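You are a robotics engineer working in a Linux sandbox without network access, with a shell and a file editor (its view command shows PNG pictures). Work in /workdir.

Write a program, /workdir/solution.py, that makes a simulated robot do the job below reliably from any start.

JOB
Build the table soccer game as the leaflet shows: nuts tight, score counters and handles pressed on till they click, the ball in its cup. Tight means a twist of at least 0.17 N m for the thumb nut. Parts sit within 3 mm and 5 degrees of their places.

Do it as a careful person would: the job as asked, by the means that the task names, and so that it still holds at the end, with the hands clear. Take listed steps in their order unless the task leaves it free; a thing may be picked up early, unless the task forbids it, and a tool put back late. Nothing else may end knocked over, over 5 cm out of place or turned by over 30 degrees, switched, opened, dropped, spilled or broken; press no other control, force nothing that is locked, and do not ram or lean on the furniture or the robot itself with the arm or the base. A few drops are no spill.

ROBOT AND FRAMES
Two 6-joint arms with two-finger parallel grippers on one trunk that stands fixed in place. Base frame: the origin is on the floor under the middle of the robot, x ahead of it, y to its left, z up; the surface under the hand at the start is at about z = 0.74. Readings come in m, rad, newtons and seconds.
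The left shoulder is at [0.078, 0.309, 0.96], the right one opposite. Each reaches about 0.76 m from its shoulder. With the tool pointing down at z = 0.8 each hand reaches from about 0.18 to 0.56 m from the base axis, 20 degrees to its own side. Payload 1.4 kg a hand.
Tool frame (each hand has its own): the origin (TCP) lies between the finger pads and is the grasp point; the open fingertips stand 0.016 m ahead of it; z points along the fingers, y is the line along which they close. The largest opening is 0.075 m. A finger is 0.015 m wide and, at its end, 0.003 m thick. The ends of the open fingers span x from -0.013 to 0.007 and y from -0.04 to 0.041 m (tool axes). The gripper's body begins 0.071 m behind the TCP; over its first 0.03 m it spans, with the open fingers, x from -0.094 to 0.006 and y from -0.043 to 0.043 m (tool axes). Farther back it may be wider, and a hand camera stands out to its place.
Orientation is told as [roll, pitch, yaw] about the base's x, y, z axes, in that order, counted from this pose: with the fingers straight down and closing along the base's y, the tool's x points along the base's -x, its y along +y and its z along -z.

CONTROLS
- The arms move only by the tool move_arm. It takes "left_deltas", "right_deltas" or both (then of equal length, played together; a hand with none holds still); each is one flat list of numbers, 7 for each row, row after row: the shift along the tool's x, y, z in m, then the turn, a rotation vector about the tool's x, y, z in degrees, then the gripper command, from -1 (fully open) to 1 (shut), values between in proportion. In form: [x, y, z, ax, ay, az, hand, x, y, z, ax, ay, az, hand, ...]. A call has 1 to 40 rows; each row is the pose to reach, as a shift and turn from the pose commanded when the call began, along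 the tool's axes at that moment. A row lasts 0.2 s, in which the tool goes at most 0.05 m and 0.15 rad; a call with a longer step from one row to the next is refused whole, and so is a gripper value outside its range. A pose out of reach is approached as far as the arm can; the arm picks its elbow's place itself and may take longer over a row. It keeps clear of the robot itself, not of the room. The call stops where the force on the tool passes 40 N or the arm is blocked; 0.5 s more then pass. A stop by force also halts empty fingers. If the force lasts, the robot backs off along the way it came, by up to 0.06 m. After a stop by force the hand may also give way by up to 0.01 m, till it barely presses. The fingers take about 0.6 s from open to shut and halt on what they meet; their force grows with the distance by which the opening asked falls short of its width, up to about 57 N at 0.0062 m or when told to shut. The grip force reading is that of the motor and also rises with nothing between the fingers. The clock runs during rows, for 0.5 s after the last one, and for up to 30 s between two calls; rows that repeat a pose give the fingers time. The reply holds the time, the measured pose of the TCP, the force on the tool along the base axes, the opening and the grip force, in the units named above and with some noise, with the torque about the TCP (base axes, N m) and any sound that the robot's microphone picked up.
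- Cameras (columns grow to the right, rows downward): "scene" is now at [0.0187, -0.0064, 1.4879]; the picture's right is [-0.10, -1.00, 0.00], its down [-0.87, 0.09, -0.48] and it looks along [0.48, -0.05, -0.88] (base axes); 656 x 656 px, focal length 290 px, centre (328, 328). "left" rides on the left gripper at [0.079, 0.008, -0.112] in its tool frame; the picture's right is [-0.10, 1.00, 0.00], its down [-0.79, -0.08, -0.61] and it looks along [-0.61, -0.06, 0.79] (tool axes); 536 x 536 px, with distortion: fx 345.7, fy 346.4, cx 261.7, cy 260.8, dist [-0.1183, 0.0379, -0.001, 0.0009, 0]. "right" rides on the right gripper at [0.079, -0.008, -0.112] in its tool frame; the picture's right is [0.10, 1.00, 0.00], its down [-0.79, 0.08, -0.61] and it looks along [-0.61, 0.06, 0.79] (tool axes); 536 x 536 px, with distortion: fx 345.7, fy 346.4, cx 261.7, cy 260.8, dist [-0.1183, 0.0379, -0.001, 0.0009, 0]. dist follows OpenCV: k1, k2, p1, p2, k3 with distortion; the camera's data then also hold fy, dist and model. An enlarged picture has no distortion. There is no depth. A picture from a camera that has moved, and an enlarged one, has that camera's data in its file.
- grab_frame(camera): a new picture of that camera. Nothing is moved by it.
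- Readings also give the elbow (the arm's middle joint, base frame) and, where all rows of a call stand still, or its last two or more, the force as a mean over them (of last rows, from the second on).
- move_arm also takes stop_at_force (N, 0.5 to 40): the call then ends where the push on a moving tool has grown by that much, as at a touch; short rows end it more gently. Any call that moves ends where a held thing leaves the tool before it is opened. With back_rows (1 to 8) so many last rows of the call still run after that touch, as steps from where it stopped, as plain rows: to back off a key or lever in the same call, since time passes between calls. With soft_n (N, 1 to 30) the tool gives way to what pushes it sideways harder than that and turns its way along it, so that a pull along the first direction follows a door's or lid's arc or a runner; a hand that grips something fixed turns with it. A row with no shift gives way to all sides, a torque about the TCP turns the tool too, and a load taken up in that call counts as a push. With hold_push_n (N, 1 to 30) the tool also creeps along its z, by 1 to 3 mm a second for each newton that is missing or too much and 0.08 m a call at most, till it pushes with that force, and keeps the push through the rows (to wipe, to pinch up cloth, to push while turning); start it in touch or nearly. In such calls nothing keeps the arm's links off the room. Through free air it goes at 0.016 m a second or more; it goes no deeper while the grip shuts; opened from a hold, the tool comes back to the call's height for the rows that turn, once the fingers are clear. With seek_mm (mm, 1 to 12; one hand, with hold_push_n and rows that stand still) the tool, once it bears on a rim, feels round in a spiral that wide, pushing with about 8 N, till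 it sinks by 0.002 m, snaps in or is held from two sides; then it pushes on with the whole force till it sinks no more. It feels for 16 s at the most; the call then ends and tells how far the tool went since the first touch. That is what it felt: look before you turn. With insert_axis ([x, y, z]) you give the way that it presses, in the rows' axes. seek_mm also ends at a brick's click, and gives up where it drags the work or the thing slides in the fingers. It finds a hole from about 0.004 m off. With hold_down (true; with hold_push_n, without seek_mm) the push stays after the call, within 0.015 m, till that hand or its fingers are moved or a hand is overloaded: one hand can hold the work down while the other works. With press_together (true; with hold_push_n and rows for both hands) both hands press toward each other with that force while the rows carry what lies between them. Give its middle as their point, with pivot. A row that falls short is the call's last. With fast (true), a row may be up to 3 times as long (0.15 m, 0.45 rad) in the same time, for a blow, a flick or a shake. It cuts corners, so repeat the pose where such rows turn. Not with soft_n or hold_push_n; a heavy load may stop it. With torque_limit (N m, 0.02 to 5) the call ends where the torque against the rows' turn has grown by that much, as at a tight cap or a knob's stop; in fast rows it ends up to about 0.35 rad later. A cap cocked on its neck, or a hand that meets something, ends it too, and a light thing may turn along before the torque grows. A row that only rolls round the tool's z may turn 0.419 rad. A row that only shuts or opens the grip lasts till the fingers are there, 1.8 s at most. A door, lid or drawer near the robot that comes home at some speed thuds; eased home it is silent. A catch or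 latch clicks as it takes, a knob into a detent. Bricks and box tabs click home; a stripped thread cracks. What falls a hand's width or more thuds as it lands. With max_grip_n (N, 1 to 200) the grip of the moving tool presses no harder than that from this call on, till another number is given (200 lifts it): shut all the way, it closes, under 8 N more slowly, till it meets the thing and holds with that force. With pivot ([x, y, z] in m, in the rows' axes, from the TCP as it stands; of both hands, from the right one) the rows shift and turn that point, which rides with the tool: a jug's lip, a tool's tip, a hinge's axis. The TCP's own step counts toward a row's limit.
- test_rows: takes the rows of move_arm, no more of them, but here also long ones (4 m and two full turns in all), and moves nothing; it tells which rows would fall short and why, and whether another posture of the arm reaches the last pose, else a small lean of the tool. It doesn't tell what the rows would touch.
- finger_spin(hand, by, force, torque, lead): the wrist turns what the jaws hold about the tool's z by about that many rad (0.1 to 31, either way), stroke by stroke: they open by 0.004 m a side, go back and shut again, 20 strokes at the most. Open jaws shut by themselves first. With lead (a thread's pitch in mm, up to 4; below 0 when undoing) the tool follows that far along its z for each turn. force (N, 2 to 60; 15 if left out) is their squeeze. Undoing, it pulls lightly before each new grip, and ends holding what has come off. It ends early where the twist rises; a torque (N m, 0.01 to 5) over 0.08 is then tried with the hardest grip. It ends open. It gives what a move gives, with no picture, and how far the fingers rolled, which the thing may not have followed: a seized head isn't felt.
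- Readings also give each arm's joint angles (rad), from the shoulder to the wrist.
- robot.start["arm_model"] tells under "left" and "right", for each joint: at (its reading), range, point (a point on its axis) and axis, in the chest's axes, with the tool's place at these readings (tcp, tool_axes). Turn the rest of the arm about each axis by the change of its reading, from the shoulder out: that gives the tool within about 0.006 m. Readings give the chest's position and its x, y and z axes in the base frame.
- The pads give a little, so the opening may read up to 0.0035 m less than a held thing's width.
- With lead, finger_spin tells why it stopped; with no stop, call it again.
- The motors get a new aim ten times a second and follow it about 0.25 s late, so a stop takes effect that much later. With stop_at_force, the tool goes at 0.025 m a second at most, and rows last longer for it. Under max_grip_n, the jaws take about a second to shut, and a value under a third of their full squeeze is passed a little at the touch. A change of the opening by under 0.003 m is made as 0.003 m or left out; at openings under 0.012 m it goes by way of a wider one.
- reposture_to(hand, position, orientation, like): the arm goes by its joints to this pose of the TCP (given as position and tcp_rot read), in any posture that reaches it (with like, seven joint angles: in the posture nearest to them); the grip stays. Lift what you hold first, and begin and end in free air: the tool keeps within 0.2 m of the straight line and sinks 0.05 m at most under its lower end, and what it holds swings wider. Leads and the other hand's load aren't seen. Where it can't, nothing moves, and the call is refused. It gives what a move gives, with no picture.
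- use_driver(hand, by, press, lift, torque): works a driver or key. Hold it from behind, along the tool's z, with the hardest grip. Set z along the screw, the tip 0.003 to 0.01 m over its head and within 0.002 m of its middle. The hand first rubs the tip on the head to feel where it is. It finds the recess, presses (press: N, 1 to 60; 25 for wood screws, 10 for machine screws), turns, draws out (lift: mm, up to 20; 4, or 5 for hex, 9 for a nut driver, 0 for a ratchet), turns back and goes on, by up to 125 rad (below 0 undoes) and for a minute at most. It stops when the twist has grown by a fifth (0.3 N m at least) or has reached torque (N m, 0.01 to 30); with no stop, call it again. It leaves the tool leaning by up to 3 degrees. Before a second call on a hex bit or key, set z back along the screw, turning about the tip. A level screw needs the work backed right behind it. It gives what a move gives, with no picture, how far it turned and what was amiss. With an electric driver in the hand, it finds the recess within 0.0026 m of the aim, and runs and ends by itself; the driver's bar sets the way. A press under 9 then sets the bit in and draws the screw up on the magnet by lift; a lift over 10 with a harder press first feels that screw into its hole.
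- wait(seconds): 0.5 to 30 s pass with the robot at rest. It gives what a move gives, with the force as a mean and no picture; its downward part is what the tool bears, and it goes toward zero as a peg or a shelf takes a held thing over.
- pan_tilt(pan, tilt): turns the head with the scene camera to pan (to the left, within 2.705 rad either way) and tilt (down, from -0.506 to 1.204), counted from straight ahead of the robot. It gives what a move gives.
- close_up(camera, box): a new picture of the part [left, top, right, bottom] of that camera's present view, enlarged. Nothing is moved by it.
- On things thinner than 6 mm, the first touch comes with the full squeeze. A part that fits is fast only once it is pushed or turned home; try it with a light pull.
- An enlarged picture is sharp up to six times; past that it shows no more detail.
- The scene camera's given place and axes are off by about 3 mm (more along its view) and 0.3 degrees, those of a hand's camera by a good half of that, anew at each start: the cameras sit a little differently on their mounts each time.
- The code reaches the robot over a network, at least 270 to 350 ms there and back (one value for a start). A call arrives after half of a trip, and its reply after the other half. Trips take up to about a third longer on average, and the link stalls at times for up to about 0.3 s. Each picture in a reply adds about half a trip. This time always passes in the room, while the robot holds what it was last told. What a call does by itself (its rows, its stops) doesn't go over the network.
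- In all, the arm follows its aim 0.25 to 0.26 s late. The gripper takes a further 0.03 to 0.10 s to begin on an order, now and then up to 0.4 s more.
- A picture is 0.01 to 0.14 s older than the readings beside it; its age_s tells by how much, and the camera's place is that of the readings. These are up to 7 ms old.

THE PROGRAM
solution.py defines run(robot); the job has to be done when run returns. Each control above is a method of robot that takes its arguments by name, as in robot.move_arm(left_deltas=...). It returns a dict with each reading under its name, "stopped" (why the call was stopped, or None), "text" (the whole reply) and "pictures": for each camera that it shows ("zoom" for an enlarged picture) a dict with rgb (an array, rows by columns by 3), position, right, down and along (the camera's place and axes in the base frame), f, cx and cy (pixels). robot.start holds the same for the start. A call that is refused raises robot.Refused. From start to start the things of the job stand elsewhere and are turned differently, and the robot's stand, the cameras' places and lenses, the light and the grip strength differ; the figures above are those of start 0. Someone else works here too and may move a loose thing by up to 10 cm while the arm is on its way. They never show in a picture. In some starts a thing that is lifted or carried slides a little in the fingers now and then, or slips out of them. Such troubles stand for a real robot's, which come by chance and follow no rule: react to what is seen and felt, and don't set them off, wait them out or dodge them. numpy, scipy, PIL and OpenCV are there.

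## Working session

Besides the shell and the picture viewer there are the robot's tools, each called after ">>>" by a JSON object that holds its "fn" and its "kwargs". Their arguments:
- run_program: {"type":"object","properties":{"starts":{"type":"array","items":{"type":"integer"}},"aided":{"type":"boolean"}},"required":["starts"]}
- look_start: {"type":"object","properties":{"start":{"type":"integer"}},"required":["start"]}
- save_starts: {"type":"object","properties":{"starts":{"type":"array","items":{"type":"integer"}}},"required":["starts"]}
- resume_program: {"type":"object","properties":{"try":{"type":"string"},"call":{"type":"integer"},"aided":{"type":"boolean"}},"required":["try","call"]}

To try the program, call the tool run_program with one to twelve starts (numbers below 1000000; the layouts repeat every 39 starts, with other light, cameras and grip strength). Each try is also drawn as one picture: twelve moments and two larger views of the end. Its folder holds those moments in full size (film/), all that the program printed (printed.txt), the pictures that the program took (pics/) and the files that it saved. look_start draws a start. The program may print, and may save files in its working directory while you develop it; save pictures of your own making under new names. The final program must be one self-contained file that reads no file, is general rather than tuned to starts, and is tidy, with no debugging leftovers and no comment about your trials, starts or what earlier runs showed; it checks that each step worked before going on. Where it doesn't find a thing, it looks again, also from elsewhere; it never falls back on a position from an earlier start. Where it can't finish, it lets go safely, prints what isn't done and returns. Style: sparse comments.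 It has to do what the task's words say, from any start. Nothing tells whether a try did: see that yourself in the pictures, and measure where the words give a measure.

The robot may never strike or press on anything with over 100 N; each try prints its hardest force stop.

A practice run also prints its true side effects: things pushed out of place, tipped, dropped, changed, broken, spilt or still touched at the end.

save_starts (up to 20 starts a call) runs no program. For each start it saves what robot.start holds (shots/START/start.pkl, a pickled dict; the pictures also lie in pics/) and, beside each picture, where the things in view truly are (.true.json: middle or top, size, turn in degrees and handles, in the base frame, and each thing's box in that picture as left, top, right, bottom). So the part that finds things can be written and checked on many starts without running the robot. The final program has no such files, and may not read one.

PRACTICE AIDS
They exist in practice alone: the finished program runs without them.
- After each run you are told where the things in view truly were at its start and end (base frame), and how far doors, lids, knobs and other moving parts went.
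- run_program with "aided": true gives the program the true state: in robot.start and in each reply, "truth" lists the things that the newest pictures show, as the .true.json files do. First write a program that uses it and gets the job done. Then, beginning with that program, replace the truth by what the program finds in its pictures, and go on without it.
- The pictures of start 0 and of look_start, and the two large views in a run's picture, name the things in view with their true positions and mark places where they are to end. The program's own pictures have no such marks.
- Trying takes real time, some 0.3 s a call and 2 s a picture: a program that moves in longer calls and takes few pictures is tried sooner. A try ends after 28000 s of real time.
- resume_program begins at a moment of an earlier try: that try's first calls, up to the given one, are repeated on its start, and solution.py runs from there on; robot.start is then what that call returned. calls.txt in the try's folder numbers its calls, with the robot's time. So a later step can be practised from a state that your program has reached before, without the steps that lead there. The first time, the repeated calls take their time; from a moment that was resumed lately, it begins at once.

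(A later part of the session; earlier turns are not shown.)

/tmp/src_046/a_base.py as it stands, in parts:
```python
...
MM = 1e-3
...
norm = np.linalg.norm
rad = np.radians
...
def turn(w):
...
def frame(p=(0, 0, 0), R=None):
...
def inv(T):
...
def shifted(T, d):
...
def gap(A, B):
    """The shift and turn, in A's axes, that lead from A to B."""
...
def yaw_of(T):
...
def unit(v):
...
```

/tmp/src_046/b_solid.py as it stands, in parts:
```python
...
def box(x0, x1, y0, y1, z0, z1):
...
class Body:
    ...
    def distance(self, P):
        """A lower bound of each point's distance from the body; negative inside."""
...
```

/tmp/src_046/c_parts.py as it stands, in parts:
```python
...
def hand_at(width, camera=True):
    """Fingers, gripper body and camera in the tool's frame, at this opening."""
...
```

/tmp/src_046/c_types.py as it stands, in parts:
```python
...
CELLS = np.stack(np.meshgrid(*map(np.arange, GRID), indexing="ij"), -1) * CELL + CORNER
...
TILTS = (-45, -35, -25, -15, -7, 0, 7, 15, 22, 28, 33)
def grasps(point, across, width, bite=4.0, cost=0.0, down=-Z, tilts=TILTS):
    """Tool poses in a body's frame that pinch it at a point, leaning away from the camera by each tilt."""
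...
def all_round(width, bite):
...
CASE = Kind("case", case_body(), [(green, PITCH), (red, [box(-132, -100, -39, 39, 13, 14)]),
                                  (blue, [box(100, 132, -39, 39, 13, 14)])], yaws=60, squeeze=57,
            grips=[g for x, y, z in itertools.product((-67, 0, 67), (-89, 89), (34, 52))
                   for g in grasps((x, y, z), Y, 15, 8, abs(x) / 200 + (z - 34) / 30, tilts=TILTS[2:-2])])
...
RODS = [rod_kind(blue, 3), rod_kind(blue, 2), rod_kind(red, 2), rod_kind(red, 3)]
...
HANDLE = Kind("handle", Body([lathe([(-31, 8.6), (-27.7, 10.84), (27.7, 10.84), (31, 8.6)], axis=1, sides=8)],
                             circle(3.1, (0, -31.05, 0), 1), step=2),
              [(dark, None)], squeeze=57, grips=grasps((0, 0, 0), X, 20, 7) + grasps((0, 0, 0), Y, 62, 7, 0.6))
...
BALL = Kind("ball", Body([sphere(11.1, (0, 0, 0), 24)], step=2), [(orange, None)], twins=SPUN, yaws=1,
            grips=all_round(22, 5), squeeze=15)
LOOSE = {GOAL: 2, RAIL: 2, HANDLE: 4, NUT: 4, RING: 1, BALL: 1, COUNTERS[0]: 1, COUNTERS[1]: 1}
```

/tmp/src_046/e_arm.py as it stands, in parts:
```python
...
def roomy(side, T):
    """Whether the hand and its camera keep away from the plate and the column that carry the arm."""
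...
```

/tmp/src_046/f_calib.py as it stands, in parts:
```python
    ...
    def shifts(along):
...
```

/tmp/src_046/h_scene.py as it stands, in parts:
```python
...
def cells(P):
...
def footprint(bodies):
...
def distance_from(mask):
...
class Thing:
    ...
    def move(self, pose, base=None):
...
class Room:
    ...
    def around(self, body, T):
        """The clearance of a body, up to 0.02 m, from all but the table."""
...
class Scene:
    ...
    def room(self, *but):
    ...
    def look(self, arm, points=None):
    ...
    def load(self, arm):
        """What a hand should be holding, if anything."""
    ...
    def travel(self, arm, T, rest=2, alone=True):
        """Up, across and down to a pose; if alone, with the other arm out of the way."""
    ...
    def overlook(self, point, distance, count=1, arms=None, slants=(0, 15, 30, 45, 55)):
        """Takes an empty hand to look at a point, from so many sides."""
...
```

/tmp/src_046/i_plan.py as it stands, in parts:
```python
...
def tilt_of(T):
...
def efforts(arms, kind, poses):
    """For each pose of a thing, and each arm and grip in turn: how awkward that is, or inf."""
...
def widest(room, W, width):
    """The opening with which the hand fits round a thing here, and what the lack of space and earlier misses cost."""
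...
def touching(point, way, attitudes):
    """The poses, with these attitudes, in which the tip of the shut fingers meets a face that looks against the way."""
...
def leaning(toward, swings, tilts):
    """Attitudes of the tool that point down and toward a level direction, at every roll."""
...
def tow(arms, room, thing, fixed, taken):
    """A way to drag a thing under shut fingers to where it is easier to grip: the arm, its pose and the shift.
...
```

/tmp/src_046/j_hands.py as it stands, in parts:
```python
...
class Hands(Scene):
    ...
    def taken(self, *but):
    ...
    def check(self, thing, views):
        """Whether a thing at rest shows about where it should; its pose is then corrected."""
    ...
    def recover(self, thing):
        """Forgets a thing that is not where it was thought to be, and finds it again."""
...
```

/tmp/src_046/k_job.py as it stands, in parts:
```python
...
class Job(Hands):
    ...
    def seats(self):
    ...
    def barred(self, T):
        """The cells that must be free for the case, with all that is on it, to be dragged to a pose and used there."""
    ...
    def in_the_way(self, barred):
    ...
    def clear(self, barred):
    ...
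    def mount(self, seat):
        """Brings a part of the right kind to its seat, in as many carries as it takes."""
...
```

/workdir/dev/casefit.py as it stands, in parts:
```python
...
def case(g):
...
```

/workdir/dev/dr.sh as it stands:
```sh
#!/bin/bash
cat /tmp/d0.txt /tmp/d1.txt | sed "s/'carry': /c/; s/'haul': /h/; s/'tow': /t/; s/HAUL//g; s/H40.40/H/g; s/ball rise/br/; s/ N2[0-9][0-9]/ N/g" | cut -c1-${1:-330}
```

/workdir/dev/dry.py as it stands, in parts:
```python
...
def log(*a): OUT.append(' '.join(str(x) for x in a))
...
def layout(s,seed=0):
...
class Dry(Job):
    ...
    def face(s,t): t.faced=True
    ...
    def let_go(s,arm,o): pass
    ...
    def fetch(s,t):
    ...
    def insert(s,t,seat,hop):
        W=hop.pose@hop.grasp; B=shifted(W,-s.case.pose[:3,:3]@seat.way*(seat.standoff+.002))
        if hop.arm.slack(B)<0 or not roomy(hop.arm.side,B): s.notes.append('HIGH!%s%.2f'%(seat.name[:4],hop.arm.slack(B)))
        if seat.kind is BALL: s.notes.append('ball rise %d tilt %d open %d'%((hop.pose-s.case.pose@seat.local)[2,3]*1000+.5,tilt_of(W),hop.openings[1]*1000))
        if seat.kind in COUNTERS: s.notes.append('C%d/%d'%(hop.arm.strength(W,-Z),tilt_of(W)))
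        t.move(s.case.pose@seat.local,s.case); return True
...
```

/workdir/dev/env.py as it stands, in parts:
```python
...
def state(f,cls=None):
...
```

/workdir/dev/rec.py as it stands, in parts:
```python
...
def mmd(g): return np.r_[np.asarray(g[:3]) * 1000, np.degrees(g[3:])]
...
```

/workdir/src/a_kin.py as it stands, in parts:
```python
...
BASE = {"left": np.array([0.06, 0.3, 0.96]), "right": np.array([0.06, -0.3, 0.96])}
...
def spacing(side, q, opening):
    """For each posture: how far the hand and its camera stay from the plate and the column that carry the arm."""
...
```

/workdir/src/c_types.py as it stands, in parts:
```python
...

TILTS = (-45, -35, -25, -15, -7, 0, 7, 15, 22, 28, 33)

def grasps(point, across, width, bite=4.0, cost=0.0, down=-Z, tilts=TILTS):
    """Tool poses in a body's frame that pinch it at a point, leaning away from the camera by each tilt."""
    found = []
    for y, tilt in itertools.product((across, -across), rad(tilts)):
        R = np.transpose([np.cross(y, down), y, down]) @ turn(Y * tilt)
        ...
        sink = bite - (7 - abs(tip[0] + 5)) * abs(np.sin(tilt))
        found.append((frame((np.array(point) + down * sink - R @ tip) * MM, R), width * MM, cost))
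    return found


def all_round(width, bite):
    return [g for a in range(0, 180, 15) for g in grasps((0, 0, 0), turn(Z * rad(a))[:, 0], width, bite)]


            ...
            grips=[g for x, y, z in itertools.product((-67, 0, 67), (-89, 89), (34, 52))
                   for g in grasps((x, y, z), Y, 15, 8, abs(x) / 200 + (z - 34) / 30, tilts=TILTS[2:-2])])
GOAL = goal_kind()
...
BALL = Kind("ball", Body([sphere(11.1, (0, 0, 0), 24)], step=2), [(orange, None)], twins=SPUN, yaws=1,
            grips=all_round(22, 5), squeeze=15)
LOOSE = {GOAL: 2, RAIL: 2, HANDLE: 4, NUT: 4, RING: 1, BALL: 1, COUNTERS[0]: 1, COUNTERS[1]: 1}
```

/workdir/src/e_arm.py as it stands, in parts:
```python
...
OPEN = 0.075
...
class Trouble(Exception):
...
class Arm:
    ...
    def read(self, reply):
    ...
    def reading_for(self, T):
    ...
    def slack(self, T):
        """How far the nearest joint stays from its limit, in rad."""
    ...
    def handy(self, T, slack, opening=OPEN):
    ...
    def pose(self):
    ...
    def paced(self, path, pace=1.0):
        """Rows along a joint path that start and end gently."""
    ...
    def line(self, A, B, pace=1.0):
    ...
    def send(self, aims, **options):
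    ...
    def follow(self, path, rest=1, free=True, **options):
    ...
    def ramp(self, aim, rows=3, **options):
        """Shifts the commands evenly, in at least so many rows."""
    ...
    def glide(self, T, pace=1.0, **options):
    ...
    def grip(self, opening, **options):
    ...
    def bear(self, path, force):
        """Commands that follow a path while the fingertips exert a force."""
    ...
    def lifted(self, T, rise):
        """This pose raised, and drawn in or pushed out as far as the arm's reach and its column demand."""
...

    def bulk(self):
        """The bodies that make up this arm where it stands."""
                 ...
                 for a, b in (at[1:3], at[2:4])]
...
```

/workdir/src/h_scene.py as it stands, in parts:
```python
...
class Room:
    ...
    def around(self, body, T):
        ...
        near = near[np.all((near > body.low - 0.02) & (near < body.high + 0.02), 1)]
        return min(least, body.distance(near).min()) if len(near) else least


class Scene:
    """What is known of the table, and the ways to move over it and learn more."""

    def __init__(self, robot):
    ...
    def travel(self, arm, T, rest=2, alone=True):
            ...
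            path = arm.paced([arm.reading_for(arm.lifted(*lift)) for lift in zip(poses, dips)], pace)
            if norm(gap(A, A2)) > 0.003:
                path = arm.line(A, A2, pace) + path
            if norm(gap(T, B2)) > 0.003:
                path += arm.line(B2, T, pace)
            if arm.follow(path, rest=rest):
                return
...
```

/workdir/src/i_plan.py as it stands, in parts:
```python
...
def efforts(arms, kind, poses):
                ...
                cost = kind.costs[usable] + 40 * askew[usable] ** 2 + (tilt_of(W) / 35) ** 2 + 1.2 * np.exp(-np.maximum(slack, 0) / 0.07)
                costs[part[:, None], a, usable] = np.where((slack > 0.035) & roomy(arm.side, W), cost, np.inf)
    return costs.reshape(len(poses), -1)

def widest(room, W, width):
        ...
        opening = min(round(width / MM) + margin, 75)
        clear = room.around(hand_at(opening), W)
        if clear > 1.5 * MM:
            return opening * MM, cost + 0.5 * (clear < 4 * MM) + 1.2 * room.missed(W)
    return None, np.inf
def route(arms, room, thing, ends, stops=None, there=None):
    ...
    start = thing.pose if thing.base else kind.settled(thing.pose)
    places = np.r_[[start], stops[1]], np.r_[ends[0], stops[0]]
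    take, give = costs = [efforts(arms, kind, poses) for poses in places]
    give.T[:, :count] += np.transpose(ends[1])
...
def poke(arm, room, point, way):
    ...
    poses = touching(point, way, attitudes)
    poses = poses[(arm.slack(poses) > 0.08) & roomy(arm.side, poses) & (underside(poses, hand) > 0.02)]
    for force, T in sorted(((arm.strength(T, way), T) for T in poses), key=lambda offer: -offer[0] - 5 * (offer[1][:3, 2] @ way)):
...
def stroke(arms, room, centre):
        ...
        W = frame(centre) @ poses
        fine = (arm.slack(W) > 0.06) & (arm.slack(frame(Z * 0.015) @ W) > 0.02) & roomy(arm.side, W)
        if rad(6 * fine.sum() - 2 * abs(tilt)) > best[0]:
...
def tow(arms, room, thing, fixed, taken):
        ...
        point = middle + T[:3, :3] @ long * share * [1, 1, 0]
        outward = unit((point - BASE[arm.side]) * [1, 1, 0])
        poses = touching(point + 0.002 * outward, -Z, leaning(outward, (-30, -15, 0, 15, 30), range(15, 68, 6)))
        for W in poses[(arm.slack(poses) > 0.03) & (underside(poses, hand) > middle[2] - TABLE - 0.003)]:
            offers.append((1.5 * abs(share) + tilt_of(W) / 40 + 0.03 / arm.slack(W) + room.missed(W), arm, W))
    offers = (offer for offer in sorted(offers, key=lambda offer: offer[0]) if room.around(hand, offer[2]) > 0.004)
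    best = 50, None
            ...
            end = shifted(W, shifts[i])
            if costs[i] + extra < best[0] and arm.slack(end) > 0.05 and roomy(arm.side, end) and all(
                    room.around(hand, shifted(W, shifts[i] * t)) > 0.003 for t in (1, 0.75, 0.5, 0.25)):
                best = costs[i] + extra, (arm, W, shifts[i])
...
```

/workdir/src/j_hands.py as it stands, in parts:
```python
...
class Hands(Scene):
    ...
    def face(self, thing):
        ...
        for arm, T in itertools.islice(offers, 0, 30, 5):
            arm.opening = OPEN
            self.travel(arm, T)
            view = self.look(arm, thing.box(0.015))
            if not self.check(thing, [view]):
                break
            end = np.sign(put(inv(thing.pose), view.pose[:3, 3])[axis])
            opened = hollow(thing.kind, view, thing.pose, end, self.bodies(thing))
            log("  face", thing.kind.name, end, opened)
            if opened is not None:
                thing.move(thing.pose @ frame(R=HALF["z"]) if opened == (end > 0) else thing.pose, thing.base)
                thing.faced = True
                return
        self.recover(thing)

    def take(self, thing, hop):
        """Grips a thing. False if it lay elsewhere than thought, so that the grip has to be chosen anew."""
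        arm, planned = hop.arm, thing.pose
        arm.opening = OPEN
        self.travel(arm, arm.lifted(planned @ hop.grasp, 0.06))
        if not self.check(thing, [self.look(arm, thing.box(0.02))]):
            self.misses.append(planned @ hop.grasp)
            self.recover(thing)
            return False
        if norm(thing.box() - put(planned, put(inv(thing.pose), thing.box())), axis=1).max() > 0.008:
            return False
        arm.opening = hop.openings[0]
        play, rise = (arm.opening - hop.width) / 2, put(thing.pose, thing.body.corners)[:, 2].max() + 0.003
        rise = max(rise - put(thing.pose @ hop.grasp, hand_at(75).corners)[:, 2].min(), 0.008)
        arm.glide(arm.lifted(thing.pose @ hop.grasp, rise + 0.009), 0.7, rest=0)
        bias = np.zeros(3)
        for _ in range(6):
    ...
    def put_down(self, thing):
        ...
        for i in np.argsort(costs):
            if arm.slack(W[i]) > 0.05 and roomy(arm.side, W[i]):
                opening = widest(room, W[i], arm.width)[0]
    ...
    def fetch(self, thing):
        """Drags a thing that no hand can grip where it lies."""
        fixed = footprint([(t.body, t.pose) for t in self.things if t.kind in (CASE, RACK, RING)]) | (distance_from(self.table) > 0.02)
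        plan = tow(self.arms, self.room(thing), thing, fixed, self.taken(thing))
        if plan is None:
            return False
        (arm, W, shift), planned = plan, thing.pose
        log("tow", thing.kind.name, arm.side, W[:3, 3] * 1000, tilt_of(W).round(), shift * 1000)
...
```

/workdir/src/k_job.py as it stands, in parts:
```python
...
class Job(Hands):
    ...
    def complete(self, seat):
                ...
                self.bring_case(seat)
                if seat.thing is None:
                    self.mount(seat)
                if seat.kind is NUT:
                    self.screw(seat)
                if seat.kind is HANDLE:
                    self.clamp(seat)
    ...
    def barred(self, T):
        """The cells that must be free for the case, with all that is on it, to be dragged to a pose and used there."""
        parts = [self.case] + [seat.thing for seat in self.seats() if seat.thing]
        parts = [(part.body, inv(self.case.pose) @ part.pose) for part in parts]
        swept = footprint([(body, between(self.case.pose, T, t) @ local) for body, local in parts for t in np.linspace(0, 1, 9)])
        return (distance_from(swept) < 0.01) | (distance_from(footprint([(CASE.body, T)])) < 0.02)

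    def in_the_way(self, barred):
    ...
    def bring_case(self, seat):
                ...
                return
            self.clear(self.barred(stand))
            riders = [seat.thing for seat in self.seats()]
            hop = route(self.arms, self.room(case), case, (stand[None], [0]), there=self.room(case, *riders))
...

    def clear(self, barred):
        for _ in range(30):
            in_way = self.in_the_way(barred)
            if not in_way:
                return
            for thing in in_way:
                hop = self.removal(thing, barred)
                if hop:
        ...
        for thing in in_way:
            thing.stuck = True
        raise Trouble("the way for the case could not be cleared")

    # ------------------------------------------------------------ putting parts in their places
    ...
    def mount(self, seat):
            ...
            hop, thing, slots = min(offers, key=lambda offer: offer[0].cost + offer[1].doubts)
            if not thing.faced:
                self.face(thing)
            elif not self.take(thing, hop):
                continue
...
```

```bash
cd /workdir; cat > /tmp/ed.py <<'E'
def sub(f,a,b,n=1):
    f=f if '/' in f else 'src/'+f+'.py'
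    s=open(f).read(); assert s.count(a)>=1,(f,a); assert n==0 or s.count(a)==n,(f,a,s.count(a)); open(f,'w').write(s.replace(a,b))
def between(f,a,b,new):
    f=f if '/' in f else 'src/'+f+'.py'
    s=open(f).read(); assert s.count(a)==1,(f,a,s.count(a)); i=s.index(a); j=s.index(b,i) if b else len(s); open(f,'w').write(s[:i]+new+s[j:])
E
python3 - <<'E'
import sys; sys.path.insert(0,'/tmp')
from ed import *
sub('i_plan','''                costs[part[:, None], a, usable] = np.where((slack > 0.035) & roomy(arm.side, W), cost, np.inf)
''','''                reached, spare = slack > 0.035, np.zeros(slack.shape)
                openings = np.broadcast_to(np.minimum(kind.widths[usable] + 0.016, OPEN), slack.shape)[reached]
                spare[reached] = np.minimum(*(arm.spacing(frame(Z * rise) @ W[reached], openings) for rise in (0, 0.03)))
                costs[part[:, None], a, usable] = np.where(spare > 0.009, cost + 2 * np.exp((0.009 - np.maximum(spare, 0)) / 0.005), np.inf)
''')
sub('i_plan','''        clear = room.around(hand_at(opening), W)
        if clear > 1.5 * MM:
''','''        clear = room.around(hand_at(opening), W)
        if clear > 1.5 * MM and room.over(hand_at(opening), W) > 1.5 * MM:
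''')
sub('i_plan','''    places = np.r_[[start], stops[1]], np.r_[ends[0], stops[0]]
''','''    if not thing.base and kind is not CASE and room.over(kind.body, start) < min(room.around(kind.body, start) - 2 * MM, MM):
        return None
    places = np.r_[[start], stops[1]], np.r_[ends[0], stops[0]]
''')
sub('i_plan','''poses[(arm.slack(poses) > 0.08) & roomy(arm.side, poses) & (underside''','''poses[arm.handy(poses, 0.08) & (underside''')
sub('i_plan','''        fine = (arm.slack(W) > 0.06) & (arm.slack(frame(Z * 0.015) @ W) > 0.02) & roomy(arm.side, W)''','''        fine = arm.handy(W, 0.06) & arm.handy(frame(Z * 0.015) @ W, 0.02)''')
sub('i_plan','''poses[(arm.slack(poses) > 0.03) & (underside''','''poses[arm.handy(poses, 0.03, 0) & arm.handy(frame(Z * 0.03) @ poses, -1, 0) & (underside''')
sub('i_plan','''if room.around(hand, offer[2]) > 0.004)''','''if room.around(hand, offer[2]) > 0.004 < room.over(hand, offer[2]))''')
sub('i_plan','''arm.slack(end) > 0.05 and roomy(arm.side, end) and all(
                    room.around(hand, shifted(W, shifts[i] * t)) > 0.003 for t in (1, 0.75, 0.5, 0.25)):''','''arm.handy(end, 0.05, 0) and all(
                    room.around(hand, shifted(W, shifts[i] * t)) > 0.003 for t in (1, 0.75, 0.5, 0.25)) and room.over(hand, end) > 0.003:''')
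sub('h_scene','''        return min(least, body.distance(near).min()) if len(near) else least
''','''        return min(least, body.distance(near).min()) if len(near) else least

    def over(self, body, T):
        """The clearance of a body that is lifted from here."""
        return min(self.around(body, shifted(T, Z * rise)) for rise in (0.02, 0.04, 0.06))
''')
sub('j_hands','''if arm.slack(W[i]) > 0.05 and roomy(arm.side, W[i]):''','''if arm.handy(W[i], 0.05):''')
sub('dev/dry.py','''not roomy(hop.arm.side,B)''','''hop.arm.spacing(B,hop.width)<.005''')

# travel: up and down along the lifted line
sub('h_scene','''            if norm(gap(A, A2)) > 0.003:
                path = arm.line(A, A2, pace) + path
            if norm(gap(T, B2)) > 0.003:
                path += arm.line(B2, T, pace)
''','''            if norm(gap(A, A2)) > 0.003:
                path = arm.paced(arm.shaft(A, A2), pace) + path
            if norm(gap(T, B2)) > 0.003:
                path += arm.paced(arm.shaft(T, B2)[::-1], pace)
''')
sub('e_arm','''    def bulk(self):''','''    def shaft(self, low, high):
        """The postures on the way up from one pose to another."""
        rises = np.arange(0.02, high[2, 3] - low[2, 3] - 0.01, 0.02)
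        return [self.reading_for(T) for T in (low, *(self.lifted(low, rise) for rise in rises), high)]

    def bulk(self):''')

# take / fetch: open hand clear over the thing
sub('j_hands','''        arm, planned = hop.arm, thing.pose
        arm.opening = OPEN
        self.travel(arm, arm.lifted(planned @ hop.grasp, 0.06))
        if not self.check(thing, [self.look(arm, thing.box(0.02))]):
            self.misses.append(planned @ hop.grasp)
            self.recover(thing)
            return False
''','''        arm, planned = hop.arm, thing.pose
        if not self.approach(arm, thing, planned @ hop.grasp):
            return False
''')
sub('j_hands','''    def take(self, thing, hop):''','''    def approach(self, arm, thing, W):
        """Takes the open hand over a pose at a thing. False if the thing does not show there; it is then searched for."""
        arm.opening, room = OPEN, self.room()
        poses = [arm.lifted(W, rise) for rise in (0.06, 0.08, 0.1)]
        self.travel(arm, next((T for T in poses if room.around(hand_at(75), T) > 0.006), poses[-1]))
        if self.check(thing, [self.look(arm, thing.box(0.02))]):
            return True
        self.misses.append(W)
        self.recover(thing)
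        return False

    def take(self, thing, hop):''')
sub('j_hands','''        arm.opening = hop.openings[0]
        play, rise''','''        arm.grip(hop.openings[0])
        play, rise''')
sub('j_hands','''        arm.glide(arm.lifted(thing.pose @ hop.grasp, rise + 0.009), 0.7, rest=0)
''','''        arm.follow(arm.paced(arm.shaft(shifted(thing.pose @ hop.grasp, Z * (rise + 0.009)), arm.pose)[::-1], 0.7), rest=0)
''')
sub('j_hands','''        arm.opening = OPEN
        self.travel(arm, arm.lifted(W, 0.04))
        self.misses.append(W)
        if not self.check(thing, [self.look(arm, thing.box(0.02))]):
            self.recover(thing)
            return True
        W = shifted(W, (thing.pose - planned)[:3, 3])
        arm.grip(0)
        arm.glide(shifted(W, -Z * MM), 0.2, free=False)
        aims = arm.bear(arm.line(W, shifted(W, shift), 0.2), 2 * unit(shift) - 5 * Z)
        arm.ramp(aims[0], 6)
        arm.send(aims + aims[-1:])
        log("  towed", mmd(gap(shifted(W, shift), arm.pose)))
        thing.move(shifted(thing.pose, (arm.pose - W)[:3, 3] * [1, 1, 0]))
        self.let_go(arm, 0)
''','''        if not self.approach(arm, thing, W):
            return True
        self.misses.append(W)
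        W = shifted(W, (thing.pose - planned)[:3, 3])
        arm.grip(0)
        aims = arm.bear(arm.line(W, shifted(W, shift), 0.2), 2 * unit(shift) - 5 * Z)
        if arm.follow(arm.paced(arm.shaft(shifted(W, -Z * MM), arm.pose)[::-1], 0.2), free=False) and arm.ramp(aims[0], 6):
            arm.send(aims + aims[-1:])
            thing.move(shifted(thing.pose, (arm.pose - W)[:3, 3] * [1, 1, 0]))
        log("  towed", mmd(gap(shifted(W, shift), arm.pose)))
        self.let_go(arm, 0)
''')

# clearing under overhangs
sub('k_job','''        parts = [self.case] + [seat.thing for seat in self.seats() if seat.thing]
        parts = [(part.body, inv(self.case.pose) @ part.pose) for part in parts]
        swept = footprint([(body, between(self.case.pose, T, t) @ local) for body, local in parts for t in np.linspace(0, 1, 9)])
        return (distance_from(swept) < 0.01) | (distance_from(footprint([(CASE.body, T)])) < 0.02)
''','''        swept = footprint([(CASE.body, between(self.case.pose, T, t)) for t in np.linspace(0, 1, 9)])
        riders = [(seat.kind.body, T @ inv(self.case.pose) @ seat.thing.pose) for seat in self.seats() if seat.thing]
        return (distance_from(swept | footprint(riders)) < 0.01) | (distance_from(footprint([(CASE.body, T)])) < 0.02)
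''')
sub('k_job','''            self.clear(self.barred(stand))
''','''            if not self.clear(self.barred(stand)):
                raise Trouble("the way for the case could not be cleared")
''')
sub('k_job','''    def clear(self, barred):
        for _ in range(30):
            in_way = self.in_the_way(barred)
            if not in_way:
                return
''','''    def clear(self, barred):
        """Takes the loose parts off these cells. False if some stay."""
        for _ in range(30):
            in_way = self.in_the_way(barred)
            if not in_way:
                return True
''')
sub('k_job','''            thing.stuck = True
        raise Trouble("the way for the case could not be cleared")
''','''            thing.stuck = True
        return False
''')
sub('k_job','''                if seat.thing is None:
                    self.mount(seat)
''','''                if seat.thing is None:
                    if seat.kind in (*RODS, HANDLE) and attempt < 3:
                        self.clear(distance_from(footprint([(seat.kind.body, self.case.pose @ seat.local)])) < 0.01)
                    self.mount(seat)
''')
E
grep -n roomy src/* dev/*.py | grep -v '^dev/old' | head; 
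(OMP_NUM_THREADS=1 python3 dev/dry.py 19 22 23 25 18 26 0 3 5 7 > /tmp/d0.txt 2>&1 &) ; OMP_NUM_THREADS=1 timeout 550 python3 dev/dry.py 19:1 22:1 23:1 25:1 1 2 4 6 > /tmp/d1.txt 2>&1; dev/dr.sh
```

```text
19 FAILED the handle of the blue defense rod could not be fitted e158 79s {c31, h10, t1} (359,-120,20) N N N (409,-170,-12) N tow:blue scor C21/0 C40/0 (379,-40,0) H H H36/40 (334,-50,0) (364,-70,0) (334,-90,0) (399,-60,-3) (394,-10,-3) (374,-100,0) (419,-40,-3) handle of the blue defense rod: it cannot be brought to its place h
22 FAILED the thumb nut could not be fitted e193 44s {c19, h9, t0} (374,-190,17) N N N (439,-50,0) (449,-20,0) (409,-30,0) (409,-70,0) (489,-50,0) (509,-20,0) (554,-40,0) (459,-70,0) thumb nut: it cannot be brought to its place thumb nut: the way for the case could not be cleared
23 ok e183 71s {c33, h4, t0} (384,-190,2) N N N N C22/0 (424,-50,0) C36/0 H H H34/39 (339,-40,0) H39/38 (459,-30,12) br 0 tilt 7 open 38
25 ok e255 63s {c36, h6, t2} (394,-180,0) (409,-170,11) N N N180 (424,-250,38) N tow:red score C40/0 C22/0 (429,-50,0) tow:handle H35/40 H H (394,-40,0) H32/33 (459,-30,11) br 0 tilt 0 open 38
18 ok e288 63s {c41, h7, t0} (444,-289,38) (449,-130,32) N N (449,-280,41) N (454,-160,-41) N C27/0 C21/14 (434,-40,0) H H H33/38 (429,-40,-2) H26/30 (459,-30,11) br 0 tilt 0 open 38
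26 ok e227 63s {c32, h4, t0} (389,-190,-173) N N N N C23/0 (479,-190,-173) C40/7 (379,-40,-179) H40/39 H H H33/35 (369,-200,-176) br 4 tilt 15 open 28
0 ok e261 64s {c37, h5, t1} (404,-180,-2) tow:side rail (409,-170,8) N N N198 (424,-250,38) N C40/0 C21/0 (409,-40,0) H36/36 H H H29/31 (459,-30,11) br 0 tilt 0 open 38
19:1 FAILED the handle of the red defense rod could not be fitted e169 74s {c27, h11, t1} (374,-170,-162) N N N (409,-170,165) tow:thumb nut N C25/7 C40/0 (444,-40,-179) H H H33/35 (334,-49,179) (369,-49,179) (334,-79,179) (389,-19,179) (389,-80,177) (409,-50,177) (364,-100,-179) (324,-99,176) handle of the red defense rod: it c
22:1 ok e193 53s {c32, h4, t1} (369,-200,-168) N N N (439,-50,179) tow:thumb nut N C40/0 (364,-50,179) C22/14 H H H34/37 H35/40 (349,-219,-168) br 0 tilt 7 open 38
23:1 ok e213 57s {c32, h4, t0} (374,-190,-170) N N N (419,-50,-179) N C40/0 (369,-50,177) C21/14 H H H31/34 H35/40 (364,-239,-171) br 0 tilt 7 open 38
25:1 ok e214 58s {c33, h4, t0} (369,-200,-168) N N N (409,-219,167) N C22/0 C40/0 (369,-40,179) H H H34/35 H36/40 (364,-239,-171) br 0 tilt 7 open 38
1 ok e277 50s {c35, h7, t1} tow:red score (444,-10,41) (434,-120,12) N N (434,-20,-41) N (439,30,41) N C36/0 C21/14 (424,-39,0) H35/39 H H (419,-40,-2) H27/31 (459,-30,11) br 0 tilt 0 open 38
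2 ok e223 64s {c35, h4, t1} (389,-190,5) N N N180 N198 C23/0 (434,-50,0) C40/0 H H H34/39 tow:handle (369,-40,0) H36/36 (459,-30,11) br 0 tilt 0 open 38
4 ok e201 76s {c32, h5, t3} (364,-190,14) N N N (414,-70,0) N C40/0 (349,-69,0) tow:blue scor C25/7 tow:handle H H H35/39 (414,-39,0) tow:handle H (459,-30,11) br 0 tilt 0 open 38
6 ok e289 60s {c38, h7, t1} (454,-289,41) (449,-130,32) N N (449,-280,41) N (454,-220,-41) N C40/0 C21/14 (429,-60,0) H H37/40 H33/37 (429,-60,-2) tow:handle H26/29 (459,-40,9) br 0 tilt 0 open 38
```

```bash
cd /workdir; cat > /tmp/c2.py <<'E'
import sys; sys.path.insert(0,'/workdir/dev')
from dry import *
for a in sys.argv[1:]:
    s,seed=(list(map(int,a.split(':')))+[0])[:2]; S=layout(s,seed)
    for t in S.things:
        if t.pose[0,3]<.26 and t.kind in LOOSE:
            W=t.pose@t.kind.grasps; out=[]
            for arm in S.arms:
                ok=arm.slack(W)>.035
                if ok.any():
                    op=np.minimum(t.kind.widths+.016,OPEN)
                    sp=np.array([arm.spacing(frame(Z*r)@W,op) for r in (0,.015,.03,.06)]).T; sp[~ok]=-1
                    i=sp[:,:3].min(1).argmax(); j=sp[:,0].argmax()
                    out.append((arm.side,(sp[i]*1000).round(),tilt_of(W[i]).round(),(sp[j]*1000).round(),tilt_of(W[j]).round()))
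            print(a,t.kind.name,(t.pose[:2,3]*1000).round(),round(np.degrees(yaw_of(t.pose))),*out,'eff',efforts(S.arms,t.kind,t.pose[None]).min(), 'tow',tow(S.arms,S.room(t),t,~S.table&False,S.taken(t)) is not None)
E
OMP_NUM_THREADS=1 python3 /tmp/c2.py 19 19:1 22 23 4 2; python3 - <<'E'
import pickle
L=pickle.load(open('/workdir/dev/layouts.pkl','rb'))
print(sorted((round(t['centre'][0]*1000),round(t['centre'][1]*1000),s,t['name']) for s in L for t in L[s] if t['centre'][0]<.24))
E
```

```text
19 goal [ 224. -302.] -121 ('left', array([26., 27., 26., 26.]), np.float64(60.0), array([36., 29., 25., 24.]), np.float64(90.0)) ('right', array([37., 37., 37., 38.]), np.float64(33.0), array([37., 37., 37., 38.]), np.float64(33.0)) eff 0.68949085 tow True
19 handle [202.  96.] 1 ('left', array([13., 21., 18., 18.]), np.float64(33.0), array([13., 21., 18., 18.]), np.float64(33.0)) ('right', array([ 6., 19., 15., 15.]), np.float64(33.0), array([ 6., 19., 15., 15.]), np.float64(33.0)) eff 2.4352765 tow False
19 handle [239.  43.] -1 ('left', array([49., 50., 50., 50.]), np.float64(33.0), array([49., 50., 50., 50.]), np.float64(33.0)) ('right', array([43., 46., 50., 50.]), np.float64(33.0), array([43., 46., 50., 50.]), np.float64(33.0)) eff 0.13609494 tow True
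19 thumb nut [252. 107.] 147 ('left', array([50., 50., 50., 50.]), np.float64(22.0), array([50., 50., 50., 50.]), np.float64(22.0)) ('right', array([50., 50., 50., 50.]), np.float64(33.0), array([50., 50., 50., 50.]), np.float64(33.0)) eff 0.01382983 tow True
19:1 goal [ 224. -302.] 59 ('left', array([37., 35., 33., 33.]), np.float64(75.0), array([41., 35., 31., 31.]), np.float64(90.0)) ('right', array([17., 17., 17., 19.]), np.float64(60.0), array([17., 17., 17., 19.]), np.float64(60.0)) eff 1.7913276 tow True
19:1 handle [202.  96.] -179 ('left', array([15., 22., 20., 20.]), np.float64(33.0), array([15., 22., 20., 20.]), np.float64(33.0)) ('right', array([ 6., 12., 15., 15.]), np.float64(33.0), array([ 6., 12., 15., 15.]), np.float64(33.0)) eff 2.090652 tow False
19:1 handle [239.  43.] -1 ('left', array([50., 50., 50., 50.]), np.float64(33.0), array([50., 50., 50., 50.]), np.float64(33.0)) ('right', array([41., 45., 48., 48.]), np.float64(33.0), array([41., 45., 48., 48.]), np.float64(33.0)) eff 0.042719018 tow True
19:1 thumb nut [252. 107.] 147 ('left', array([50., 50., 50., 50.]), np.float64(28.0), array([50., 50., 50., 50.]), np.float64(28.0)) ('right', array([50., 50., 50., 50.]), np.float64(33.0), array([50., 50., 50., 50.]), np.float64(33.0)) eff 0.010548071 tow True
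22 ball [ 195. -318.] 71 ('left', array([-10.,  -7.,  -7.,  -6.]), np.float64(45.0), array([-10.,  -7.,  -7.,  -6.]), np.float64(45.0)) ('right', array([4., 7., 1., 2.]), np.float64(33.0), array([ 6.,  1., -6., -5.]), np.float64(33.0)) eff inf tow False
22 handle [234.   9.] -24 ('left', array([33., 36., 33., 33.]), np.float64(33.0), array([33., 36., 33., 33.]), np.float64(33.0)) ('right', array([26., 26., 27., 31.]), np.float64(28.0), array([26., 26., 27., 31.]), np.float64(28.0)) eff 0.46047565 tow True
22 thumb nut [196. -95.] 50 ('left', array([ 9., 12.,  8.,  8.]), np.float64(33.0), array([ 9., 12.,  8.,  8.]), np.float64(33.0)) ('right', array([ 0.,  0.,  0., -3.]), np.float64(7.0), array([ 1.,  1., -1., -4.]), np.float64(33.0)) eff inf tow False
2 handle [257.  63.] -27 ('left', array([43., 42., 41., 42.]), np.float64(33.0), array([43., 42., 41., 42.]), np.float64(33.0)) ('right', array([50., 50., 50., 50.]), np.float64(15.0), array([50., 50., 50., 50.]), np.float64(15.0)) eff 0.035963546 tow True
[(195, -318, 22, 'small ball'), (196, -95, 22, 'thumb nut'), (202, 96, 19, 'rod handle'), (224, -302, 19, 'goal'), (234, -146, 7, 'thumb nut'), (234, 9, 22, 'rod handle'), (239, 43, 19, 'rod handle')]
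```

```bash
cd /workdir; cat > /tmp/c3.py <<'E'
import sys; sys.path.insert(0,'/workdir/dev')
from env import *
for s in (19,22,23):
    S=state(sorted(glob.glob(f'/workdir/runs/044_start{s}/state*.pkl'))[0])
    for t in S.things:
        if t.pose[0,3]<.23 and t.kind in LOOSE:
            W=t.pose@t.kind.grasps; out=[]
            for arm in S.arms:
                ok=arm.slack(W)>.035
                if ok.any():
                    op=np.minimum(t.kind.widths+.016,OPEN)
                    sp=np.array([arm.spacing(frame(Z*r)@W,op) for r in (0,.015,.03,.06)]).T; sp[~ok]=-1
                    i=sp[:,:3].min(1).argmax(); j=sp[:,0].argmax()
                    out.append((arm.side,(sp[i]*1000).round(),int(tilt_of(W[i])),(W[i][:3,2]).round(1),round(float(arm.slack(W[i])),2)))
            print(s,t.kind.name,(t.pose[:2,3]*1000).round(),round(np.degrees(yaw_of(t.pose))),*out,'eff',efforts(S.arms,t.kind,t.pose[None]).min(), 'tow',tow(S.arms,S.room(t),t,~S.table&False,S.taken(t)) is not None)
E
OMP_NUM_THREADS=1 python3 /tmp/c3.py; grep -n "route\|tow" /tmp/dry19_0.txt | tail -5 | cut -c1-200
```

```text
19 ball [ 204. -207.] 0 ('left', array([5., 9., 4., 5.]), 32, array([-0.5, -0.3, -0.8]), 0.09) ('right', array([18., 14., 13., 14.]), 32, array([-0.5,  0. , -0.8]), 0.59) eff 1.7826489 tow False
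19 handle [209.  98.] 4 ('left', array([13., 23., 22., 22.]), 32, array([-0.5, -0. , -0.8]), 0.5) ('right', array([21., 29., 29., 29.]), 32, array([-0.5, -0. , -0.8]), 0.05) eff 2.2194757 tow True
22 thumb nut [184. -95.] 0 ('left', array([2., 9., 3., 3.]), 32, array([-0.5, -0.1, -0.8]), 0.3) ('right', array([1., 8., 2., 1.]), 32, array([-0.5,  0.3, -0.8]), 0.65) eff inf tow False
22 thumb nut [165.   8.] 0 ('left', array([  0.,   0.,  -6., -11.]), 7, array([-0.1, -0. , -1. ]), 0.56) ('right', array([-6., -6., -5., -9.]), 0, array([ 0.,  0., -1.]), 0.56) eff inf tow False
22 handle [224.   9.] 152 ('left', array([33., 34., 34., 41.]), 32, array([-0.3, -0.5, -0.8]), 0.22) ('right', array([31., 36., 32., 32.]), 32, array([-0.5,  0.3, -0.8]), 0.46) eff 0.39529148 tow True
22 ball [ 185. -320.] 0 ('left', array([-15., -10., -10.,  -8.]), 45, array([-0.2, -0.7, -0.7]), 0.14) ('right', array([0., 0., 0., 1.]), 21, array([-0.3,  0.3, -0.9]), 0.55) eff inf tow False
23 thumb nut [212.  -9.] 0 ('left', array([29., 32., 40., 42.]), 32, array([-0.5,  0. , -0.8]), 0.32) ('right', array([27., 31., 29., 29.]), 32, array([-0.4,  0.4, -0.8]), 0.52) eff 0.7138436 tow True
95:route case 1 hops 2.9 right 76 checks [335. -90.] tilts 15.0 15.0
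99:route case 1 hops 2.9 right 72 checks [400. -60.] tilts 15.0 15.0
103:route case 1 hops 2.9 right 68 checks [395. -10.] tilts 15.0 15.0
107:route case 1 hops 2.9 right 64 checks [ 375. -100.] tilts 15.0 15.0
111:route case 1 hops 2.9 right 64 checks [420. -40.] tilts 15.0 15.0
```

```bash
cd /workdir; python3 - <<'E'
import sys; sys.path.insert(0,'/tmp')
from ed import *
sub('c_types','TILTS = (-45, -35, -25, -15, -7, 0, 7, 15, 22, 28, 33)','TILTS = (-45, -35, -25, -15, -7, 0, 7, 15, 22, 28, 33, 37)')
sub('c_types','''width * MM, cost))
    return found''','''width * MM, cost + 1.5 * (tilt > 0.6)))
    return found''')
sub('c_types','TILTS[2:-2]','TILTS[2:-3]')
sub('i_plan','''        outward = unit((point - BASE[arm.side]) * [1, 1, 0])
        poses = touching(point + 0.002 * outward, -Z, leaning(outward,''','''        toward = -X if point[0] < 0.22 else unit((point - BASE[arm.side]) * [1, 1, 0])
        poses = touching(point + 0.002 * toward, -Z, leaning(toward,''')
sub('i_plan','np.where(spare > 0.009, cost + 2 * np.exp((0.009 - np.maximum(spare, 0)) / 0.005), np.inf)','np.where(spare > 0.004, cost + 5 * np.exp(0.8 - np.maximum(spare, 0) / 0.005), np.inf)')
E
OMP_NUM_THREADS=1 python3 /tmp/c3.py; cat > /tmp/c4.py <<'E'
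import sys; sys.path.insert(0,'/workdir/dev')
from dry import *
S=layout(19,0)
for t in S.things:
    if t.kind is HANDLE and t.pose[0,3]<.22:
        print(t.pose[:2,3]); room=S.room(t)
        e=efforts(S.arms,t.kind,t.pose[None])[0]; n=len(t.kind.grasps)
        for i in np.flatnonzero(np.isfinite(e)): print(i//n,round(e[i],1),t.kind.widths[i%n],tilt_of(t.pose@t.kind.grasps[i%n]).round(),widest(room,t.pose@t.kind.grasps[i%n],t.kind.widths[i%n]))
        print([ (u.kind.name,(u.pose[:2,3]*1000).round()) for u in S.things if norm(u.pose[:2,3]-t.pose[:2,3])<.15])
E
OMP_NUM_THREADS=1 python3 /tmp/c4.py
```

```text
19 ball [ 204. -207.] 0 ('left', array([9., 9., 5., 5.]), 37, array([-0.5, -0.3, -0.8]), 0.08) ('right', array([19., 15., 15., 15.]), 37, array([-0.6,  0. , -0.8]), 0.55) eff 1.7109069 tow True
19 handle [209.  98.] 4 ('left', array([22., 26., 23., 23.]), 37, array([-0.6, -0. , -0.8]), 0.47) ('right', array([21., 29., 29., 29.]), 32, array([-0.5, -0. , -0.8]), 0.05) eff 2.205933 tow True
22 thumb nut [184. -95.] 0 ('left', array([ 5., 14.,  9.,  8.]), 37, array([-0.6, -0. , -0.8]), 0.13) ('right', array([ 4., 16., 10.,  9.]), 37, array([-0.6, -0. , -0.8]), 0.5) eff 7.229829 tow True
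22 thumb nut [165.   8.] 0 ('left', array([  0.,   0.,  -6., -11.]), 7, array([-0.1, -0. , -1. ]), 0.56) ('right', array([-6., -6., -5., -9.]), 0, array([ 0.,  0., -1.]), 0.56) eff inf tow False
22 handle [224.   9.] 152 ('left', array([36., 36., 36., 41.]), 37, array([-0.3, -0.5, -0.8]), 0.25) ('right', array([39., 36., 33., 33.]), 37, array([-0.5,  0.3, -0.8]), 0.45) eff 0.3795134 tow True
22 ball [ 185. -320.] 0 ('left', array([-15., -10., -10.,  -8.]), 45, array([-0.2, -0.7, -0.7]), 0.14) ('right', array([ 3., 16., 11., 10.]), 37, array([-0.6,  0. , -0.8]), 0.63) eff inf tow True
23 thumb nut [212.  -9.] 0 ('left', array([37., 41., 43., 43.]), 37, array([-0.6,  0. , -0.8]), 0.29) ('right', array([30., 34., 39., 38.]), 37, array([-0.6,  0. , -0.8]), 0.32) eff 0.6912143 tow True
[0.2 0.1]
0 2.4 0.062 33.0 (None, inf)
0 3.4 0.062 37.0 (None, inf)
1 4.9 0.062 33.0 (None, inf)
1 4.2 0.062 37.0 (None, inf)
[('handle', array([202.,  96.])), ('thumb nut', array([310.,   9.])), ('handle', array([239.,  43.])), ('thumb nut', array([252., 107.]))]
```

```bash
cd /workdir; python3 - <<'E'
import sys; sys.path.insert(0,'/tmp')
from ed import *
sub('i_plan','np.where(spare > 0.004, cost + 5 * np.exp(0.8 - np.maximum(spare, 0) / 0.005), np.inf)','np.where(spare > 0.002, cost + 10 * np.exp(-np.abs(spare) / 0.005), np.inf)')
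sub('j_hands','''        """Drags a thing that no hand can grip where it lies."""
''','''        """Drags a thing that no hand can grip where it lies, or finds that it lies elsewhere. False if neither."""
''')
sub('j_hands','''        plan = tow(self.arms, self.room(thing), thing, fixed, self.taken(thing))
        if plan is None:
            return False
''','''        plan = thing.kind is not BALL and tow(self.arms, self.room(thing), thing, fixed, self.taken(thing))
        if not plan:
            shows = self.check(thing, self.overlook(thing.pose[:3, 3], 0.24, 2))
            if not shows:
                self.recover(thing)
            return not shows
''')
sub('k_job','''            if not self.clear(self.barred(stand)):
                raise''','''            self.clear(self.barred(stand) | CRAMPED)
            if self.in_the_way(self.barred(stand)):
                raise''')
sub('k_job','''        """Takes the loose parts off these cells. False if some stay."""''','''        """Takes the loose parts off these cells, as far as it can."""''')
sub('k_job','''            if not in_way:
                return True
''','''            if not in_way:
                return
''')
sub('k_job','''            thing.stuck = True
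        return False
''','''            thing.stuck = True
''')
sub('h_scene','''BLOCK = ''','''CRAMPED = CELLS[..., 0] < 0.2
BLOCK = ''')
sub('k_job','''            if not thing.faced:
                self.face(thing)
''','''            if thing.doubts == 3 and thing.base is None and self.fetch(thing):
                continue
            if not thing.faced:
                self.face(thing)
''')
E
(OMP_NUM_THREADS=1 python3 dev/dry.py 19 22 22:2 7 9 > /tmp/d0.txt 2>&1 &) ; OMP_NUM_THREADS=1 timeout 550 python3 dev/dry.py 19:1 19:2 22:1 22:3 8 > /tmp/d1.txt 2>&1; sleep 20; dev/dr.sh 260; cat /tmp/g2.py
```

```text
19 ok e158 61s {c34, h4, t2} tow:handle (359,-120,20) N N N (409,-170,-12) N tow:blue scor C21/0 C40/0 (374,-40,0) H H H34/35 H36/40 (459,-30,11) br 0 tilt 0 open 38
22 ok e193 62s {c33, h4, t3} tow:ball tow:ball tow:thumb nut (374,-190,17) N N N (439,-50,0) N C34/0 (364,-50,0) C20/0 H H H36/37 H34/40 (459,-30,11) br 0 tilt 0 open 38
22:2 ok e175 70s {c34, h4, t4} tow:ball tow:thumb nut (389,-180,29) N N N186 tow:handle (429,-70,0) N C40/0 tow:handle (364,-50,0) C21/0 H H H35/36 H35/40 (459,-30,12) br 0 tilt 0 open 38 goal: the way for the case could not be cleared
7 ok e229 54s {c33, h5, t1} (384,-160,2) (384,-170,14) N N N (414,-60,0) N C35/0 (369,-60,0) C21/0 H H H35/34 tow:handle H33/40 (459,-30,11) br 0 tilt 0 open 38
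9 ok e244 47s {c37, h4, t0} (419,-70,41) N N N (439,-100,-38) N C31/0 C21/14 (384,-40,0) H33/33 H H35/40 H34/40 (459,-30,11) br 0 tilt 0 open 38
19:1 ok e169 62s {c33, h5, t5} tow:handle tow:handle tow:handle (374,-170,-162) N N N (409,-170,165) tow:thumb nut N C25/7 C40/0 (444,-40,-179) H H H33/35 (334,-39,179) tow:handle H39/40 (349,-209,-168) br 0 tilt 7 open 38
19:2 ok e182 65s {c38, h6, t0} (364,-120,24) N N N (384,-40,0) N (364,-60,0) C21/14 (414,-20,0) C40/0 H H H36/37 (334,-39,0) H36/40 (459,-29,11) br 0 tilt 0 open 38
22:1 ok e193 46s {c33, h4, t0} (369,-200,-168) N N N (439,-50,179) N C40/0 (364,-50,179) C22/14 H H H34/37 H35/40 (349,-219,-168) br 0 tilt 7 open 38
22:3 ok e179 59s {c34, h4, t3} tow:thumb nut (364,-190,-162) N N N tow:handle (409,-190,168) N C21/0 tow:blue scor C40/0 (364,-40,-179) H H40/39 H34/35 H35/40 (349,-239,-168) br 0 tilt 7 open 38
8 ok e223 54s {c32, h4, t0} (379,-170,11) N N N (414,-140,-15) N C40/0 C19/7 (379,-40,0) H H H H33/34 (459,-30,11) br 0 tilt 0 open 38
import sys; sys.path.insert(0,'/workdir/dev')
from env import *
exec(open('/tmp/net.py').read())
runs=[d for d in sorted(glob.glob('/workdir/runs/04[234]_start*'))][int(sys.argv[1])::2]
for d in runs:
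    f=sorted(glob.glob(d+'/state*.pkl'))[0]; S=state(f); S.things=[t for t in S.things if t.kind in (CASE,RACK,*RODS)]
    chart=Chart(S.album,S.bodies()); out=[]
    allowed=distance_from(S.table)<.01
    spots=[s for s in chart.spot(GOAL,[0],least=.15,count=200) if allowed[cells(s[1][:3,3])]]
    for i,(l,T) in enumerate(spots[:25]):
        found,ov=chart.examine(GOAL,T); n=[]
        for K in (0,.8,1):
            n.append(max(netting(chart.views[j],found.pose@F,chart.known) for j in chart.clearest(GOAL,T) for F in (np.eye(4),frame(R=HALF['z']))))
        out.append((n[1],i,l,found.score,ov,n,found.pose[:2,3]*1000))
    out.sort(key=lambda o:-o[0]); print(os.path.basename(d),len(spots))
    for o in out[:4]: print('   #%d l %.2f e %.2f o %.2f'%o[1:5],np.array(o[5]),o[6].round())
```

```bash
cd /workdir; python3 - <<'E'
import sys; sys.path.insert(0,'/tmp')
from ed import *
sub('c_types','''def all_round(width, bite):
    return [g for a in range(0, 180, 15) for g in grasps((0, 0, 0), turn(Z * rad(a))[:, 0], width, bite)]''','''def all_round(width, bite):
    return [g for a in range(0, 180, 15) for g in grasps((0, 0, 0), turn(Z * rad(a))[:, 0], width, bite, tilts=(*TILTS, 40))]''')
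sub('c_types','all_round(22, 5)','all_round(22, 4.5)')
E
OMP_NUM_THREADS=1 python3 /tmp/c3.py | grep ball; cat dev/lf.sh; for s in 18 23 49; do echo == $s; grep -n "goal" runs/044_start$s/printed.txt | grep -v "route\|peck\|slide" | cut -c1-130 | head -${N:-22}; done
```

```text
19 ball [ 204. -207.] 0 ('left', array([13.,  9.,  6.,  6.]), 40, array([-0.6, -0.3, -0.8]), 0.08) ('right', array([20., 16., 16., 16.]), 40, array([-0.6,  0. , -0.8]), 0.49) eff 1.6263508 tow True
22 ball [ 185. -320.] 0 ('left', array([-14., -10., -10.,  -7.]), 45, array([-0.2, -0.7, -0.7]), 0.14) ('right', array([10., 16., 11., 10.]), 40, array([-0.6,  0. , -0.8]), 0.61) eff 4.2774863 tow True
#!/bin/bash
# lf.sh RUN from to [pattern to drop]: compact log
awk -F'[][ ]' -v a=$2 -v b=$3 '$2>=a && $2<=b' /workdir/runs/$1/log.txt | grep -v "${4:-  fit \|hover\|at grasp\|CHECKP\|laid}" | sed 's/array//g; s/  */ /g; s/\(\.[0-9]\)[0-9]*/\1/g; s/\[ /[/g' | cut -c1-${5:-150}
== 18
1:goal: a goal was not found
2:goal: it cannot be brought to its place
3:goal: it cannot be brought to its place
4:goal: it cannot be brought to its place
5:goal: it cannot be brought to its place
6:goal: it cannot be brought to its place
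7:goal: it cannot be brought to its place
8:goal: it cannot be brought to its place
9:goal: it cannot be brought to its place
10:GAVE UP Trouble('the goal could not be fitted')
== 23
1:goal: a goal was not found
2:goal: it cannot be brought to its place
3:goal: it cannot be brought to its place
4:goal: it cannot be brought to its place
5:goal: it cannot be brought to its place
6:goal: it cannot be brought to its place
7:goal: it cannot be brought to its place
8:goal: it cannot be brought to its place
9:goal: it cannot be brought to its place
10:GAVE UP Trouble('the goal could not be fitted')
52:not done: ['goal', 'thumb nut', 'thumb nut', 'red score counter', 'handle of the red defense rod', 'handle of the red attack ro
== 49
1:goal: a goal was not found
2:goal: a goal was not found
```

```bash
cd /workdir; for s in 18 23 49; do echo == $s; grep "found goal\|fit goal\|face\|TROUBLE\|DONE\|offer goal" runs/044_start$s/log.txt | sed 's/array//g; s/  */ /g; s/\[.*\] \([01]\.[0-9]* =\)/\1/' | uniq | grep -v "offer.* 0\.0[0-9]* " | cut -c1-100 | head -16; done
```

```text
== 18
[61 131s] found goal [ 418.78 -368.64] 162 0.31
[61 131s] found goal [ 304.72 -223.16] 9 0.28
0.66 = 0.44 0.8 103
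[64 145s] face goal -1.0 False
0.77 = 0.59 0.96 91
0.78 = 0.61 0.82 102
0.73 = 0.54 0.69 137
0.73 = 0.53 0.7 135
0.73 = 0.54 0.68 133
0.77 = 0.59 0.93 129
0.78 = 0.6 0.93 130
[87 188s] DONE goal
0.57 = 0.42 0.54 88
[124 260s] offer goal [ 426.56 -374.08 755. ] 160 0.23 False
[124 260s] found goal [ 426.56 -374.08 755. ] 160 0.23
0.59 = 0.35 0.88 53
== 23
[61 139s] found goal [ 341.31 -359.04] -86 0.31
0.76 = 0.57 0.93 119
[64 153s] face goal 1.0 False
0.78 = 0.61 0.96 89
0.77 = 0.59 0.9 93
0.77 = 0.61 0.68 144
0.77 = 0.59 0.72 136
0.78 = 0.61 0.7 138
0.85 = 0.72 0.79 151
0.85 = 0.72 0.78 151
[87 200s] DONE goal
[119 261s] offer goal [688.06 -66.93 755. ] 97 0.17 False
[119 261s] offer goal [687.64 -67.05 755. ] 98 0.16 False
[129 283s] offer goal [ 292.5 -524.75 760. ] -81 0.2 False
[158 358s] TROUBLE a goal was not found
[167 381s] offer goal [690.19 -66.83 755. ] 100 0.21 False
== 49
[59 132s] found goal [ 443.77 -354.26] 106 0.3
[59 132s] found goal [521.31 -56.34] 77 0.23
0.64 = 0.41 0.93 97
[62 147s] face goal -1.0 False
0.79 = 0.62 0.97 95
0.78 = 0.61 0.94 103
0.77 = 0.6 0.71 151
0.77 = 0.59 0.71 148
0.75 = 0.57 0.72 137
0.79 = 0.63 0.95 150
0.79 = 0.63 0.89 172
[85 196s] DONE goal
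0.56 = 0.48 0.46 94
[176 411s] TROUBLE a goal was not found
[185 437s] offer goal [522.63 -52.27 760. ] 77 0.48 False
[185 437s] offer goal [536.31 -39.92 755. ] 78 0.16 False
```

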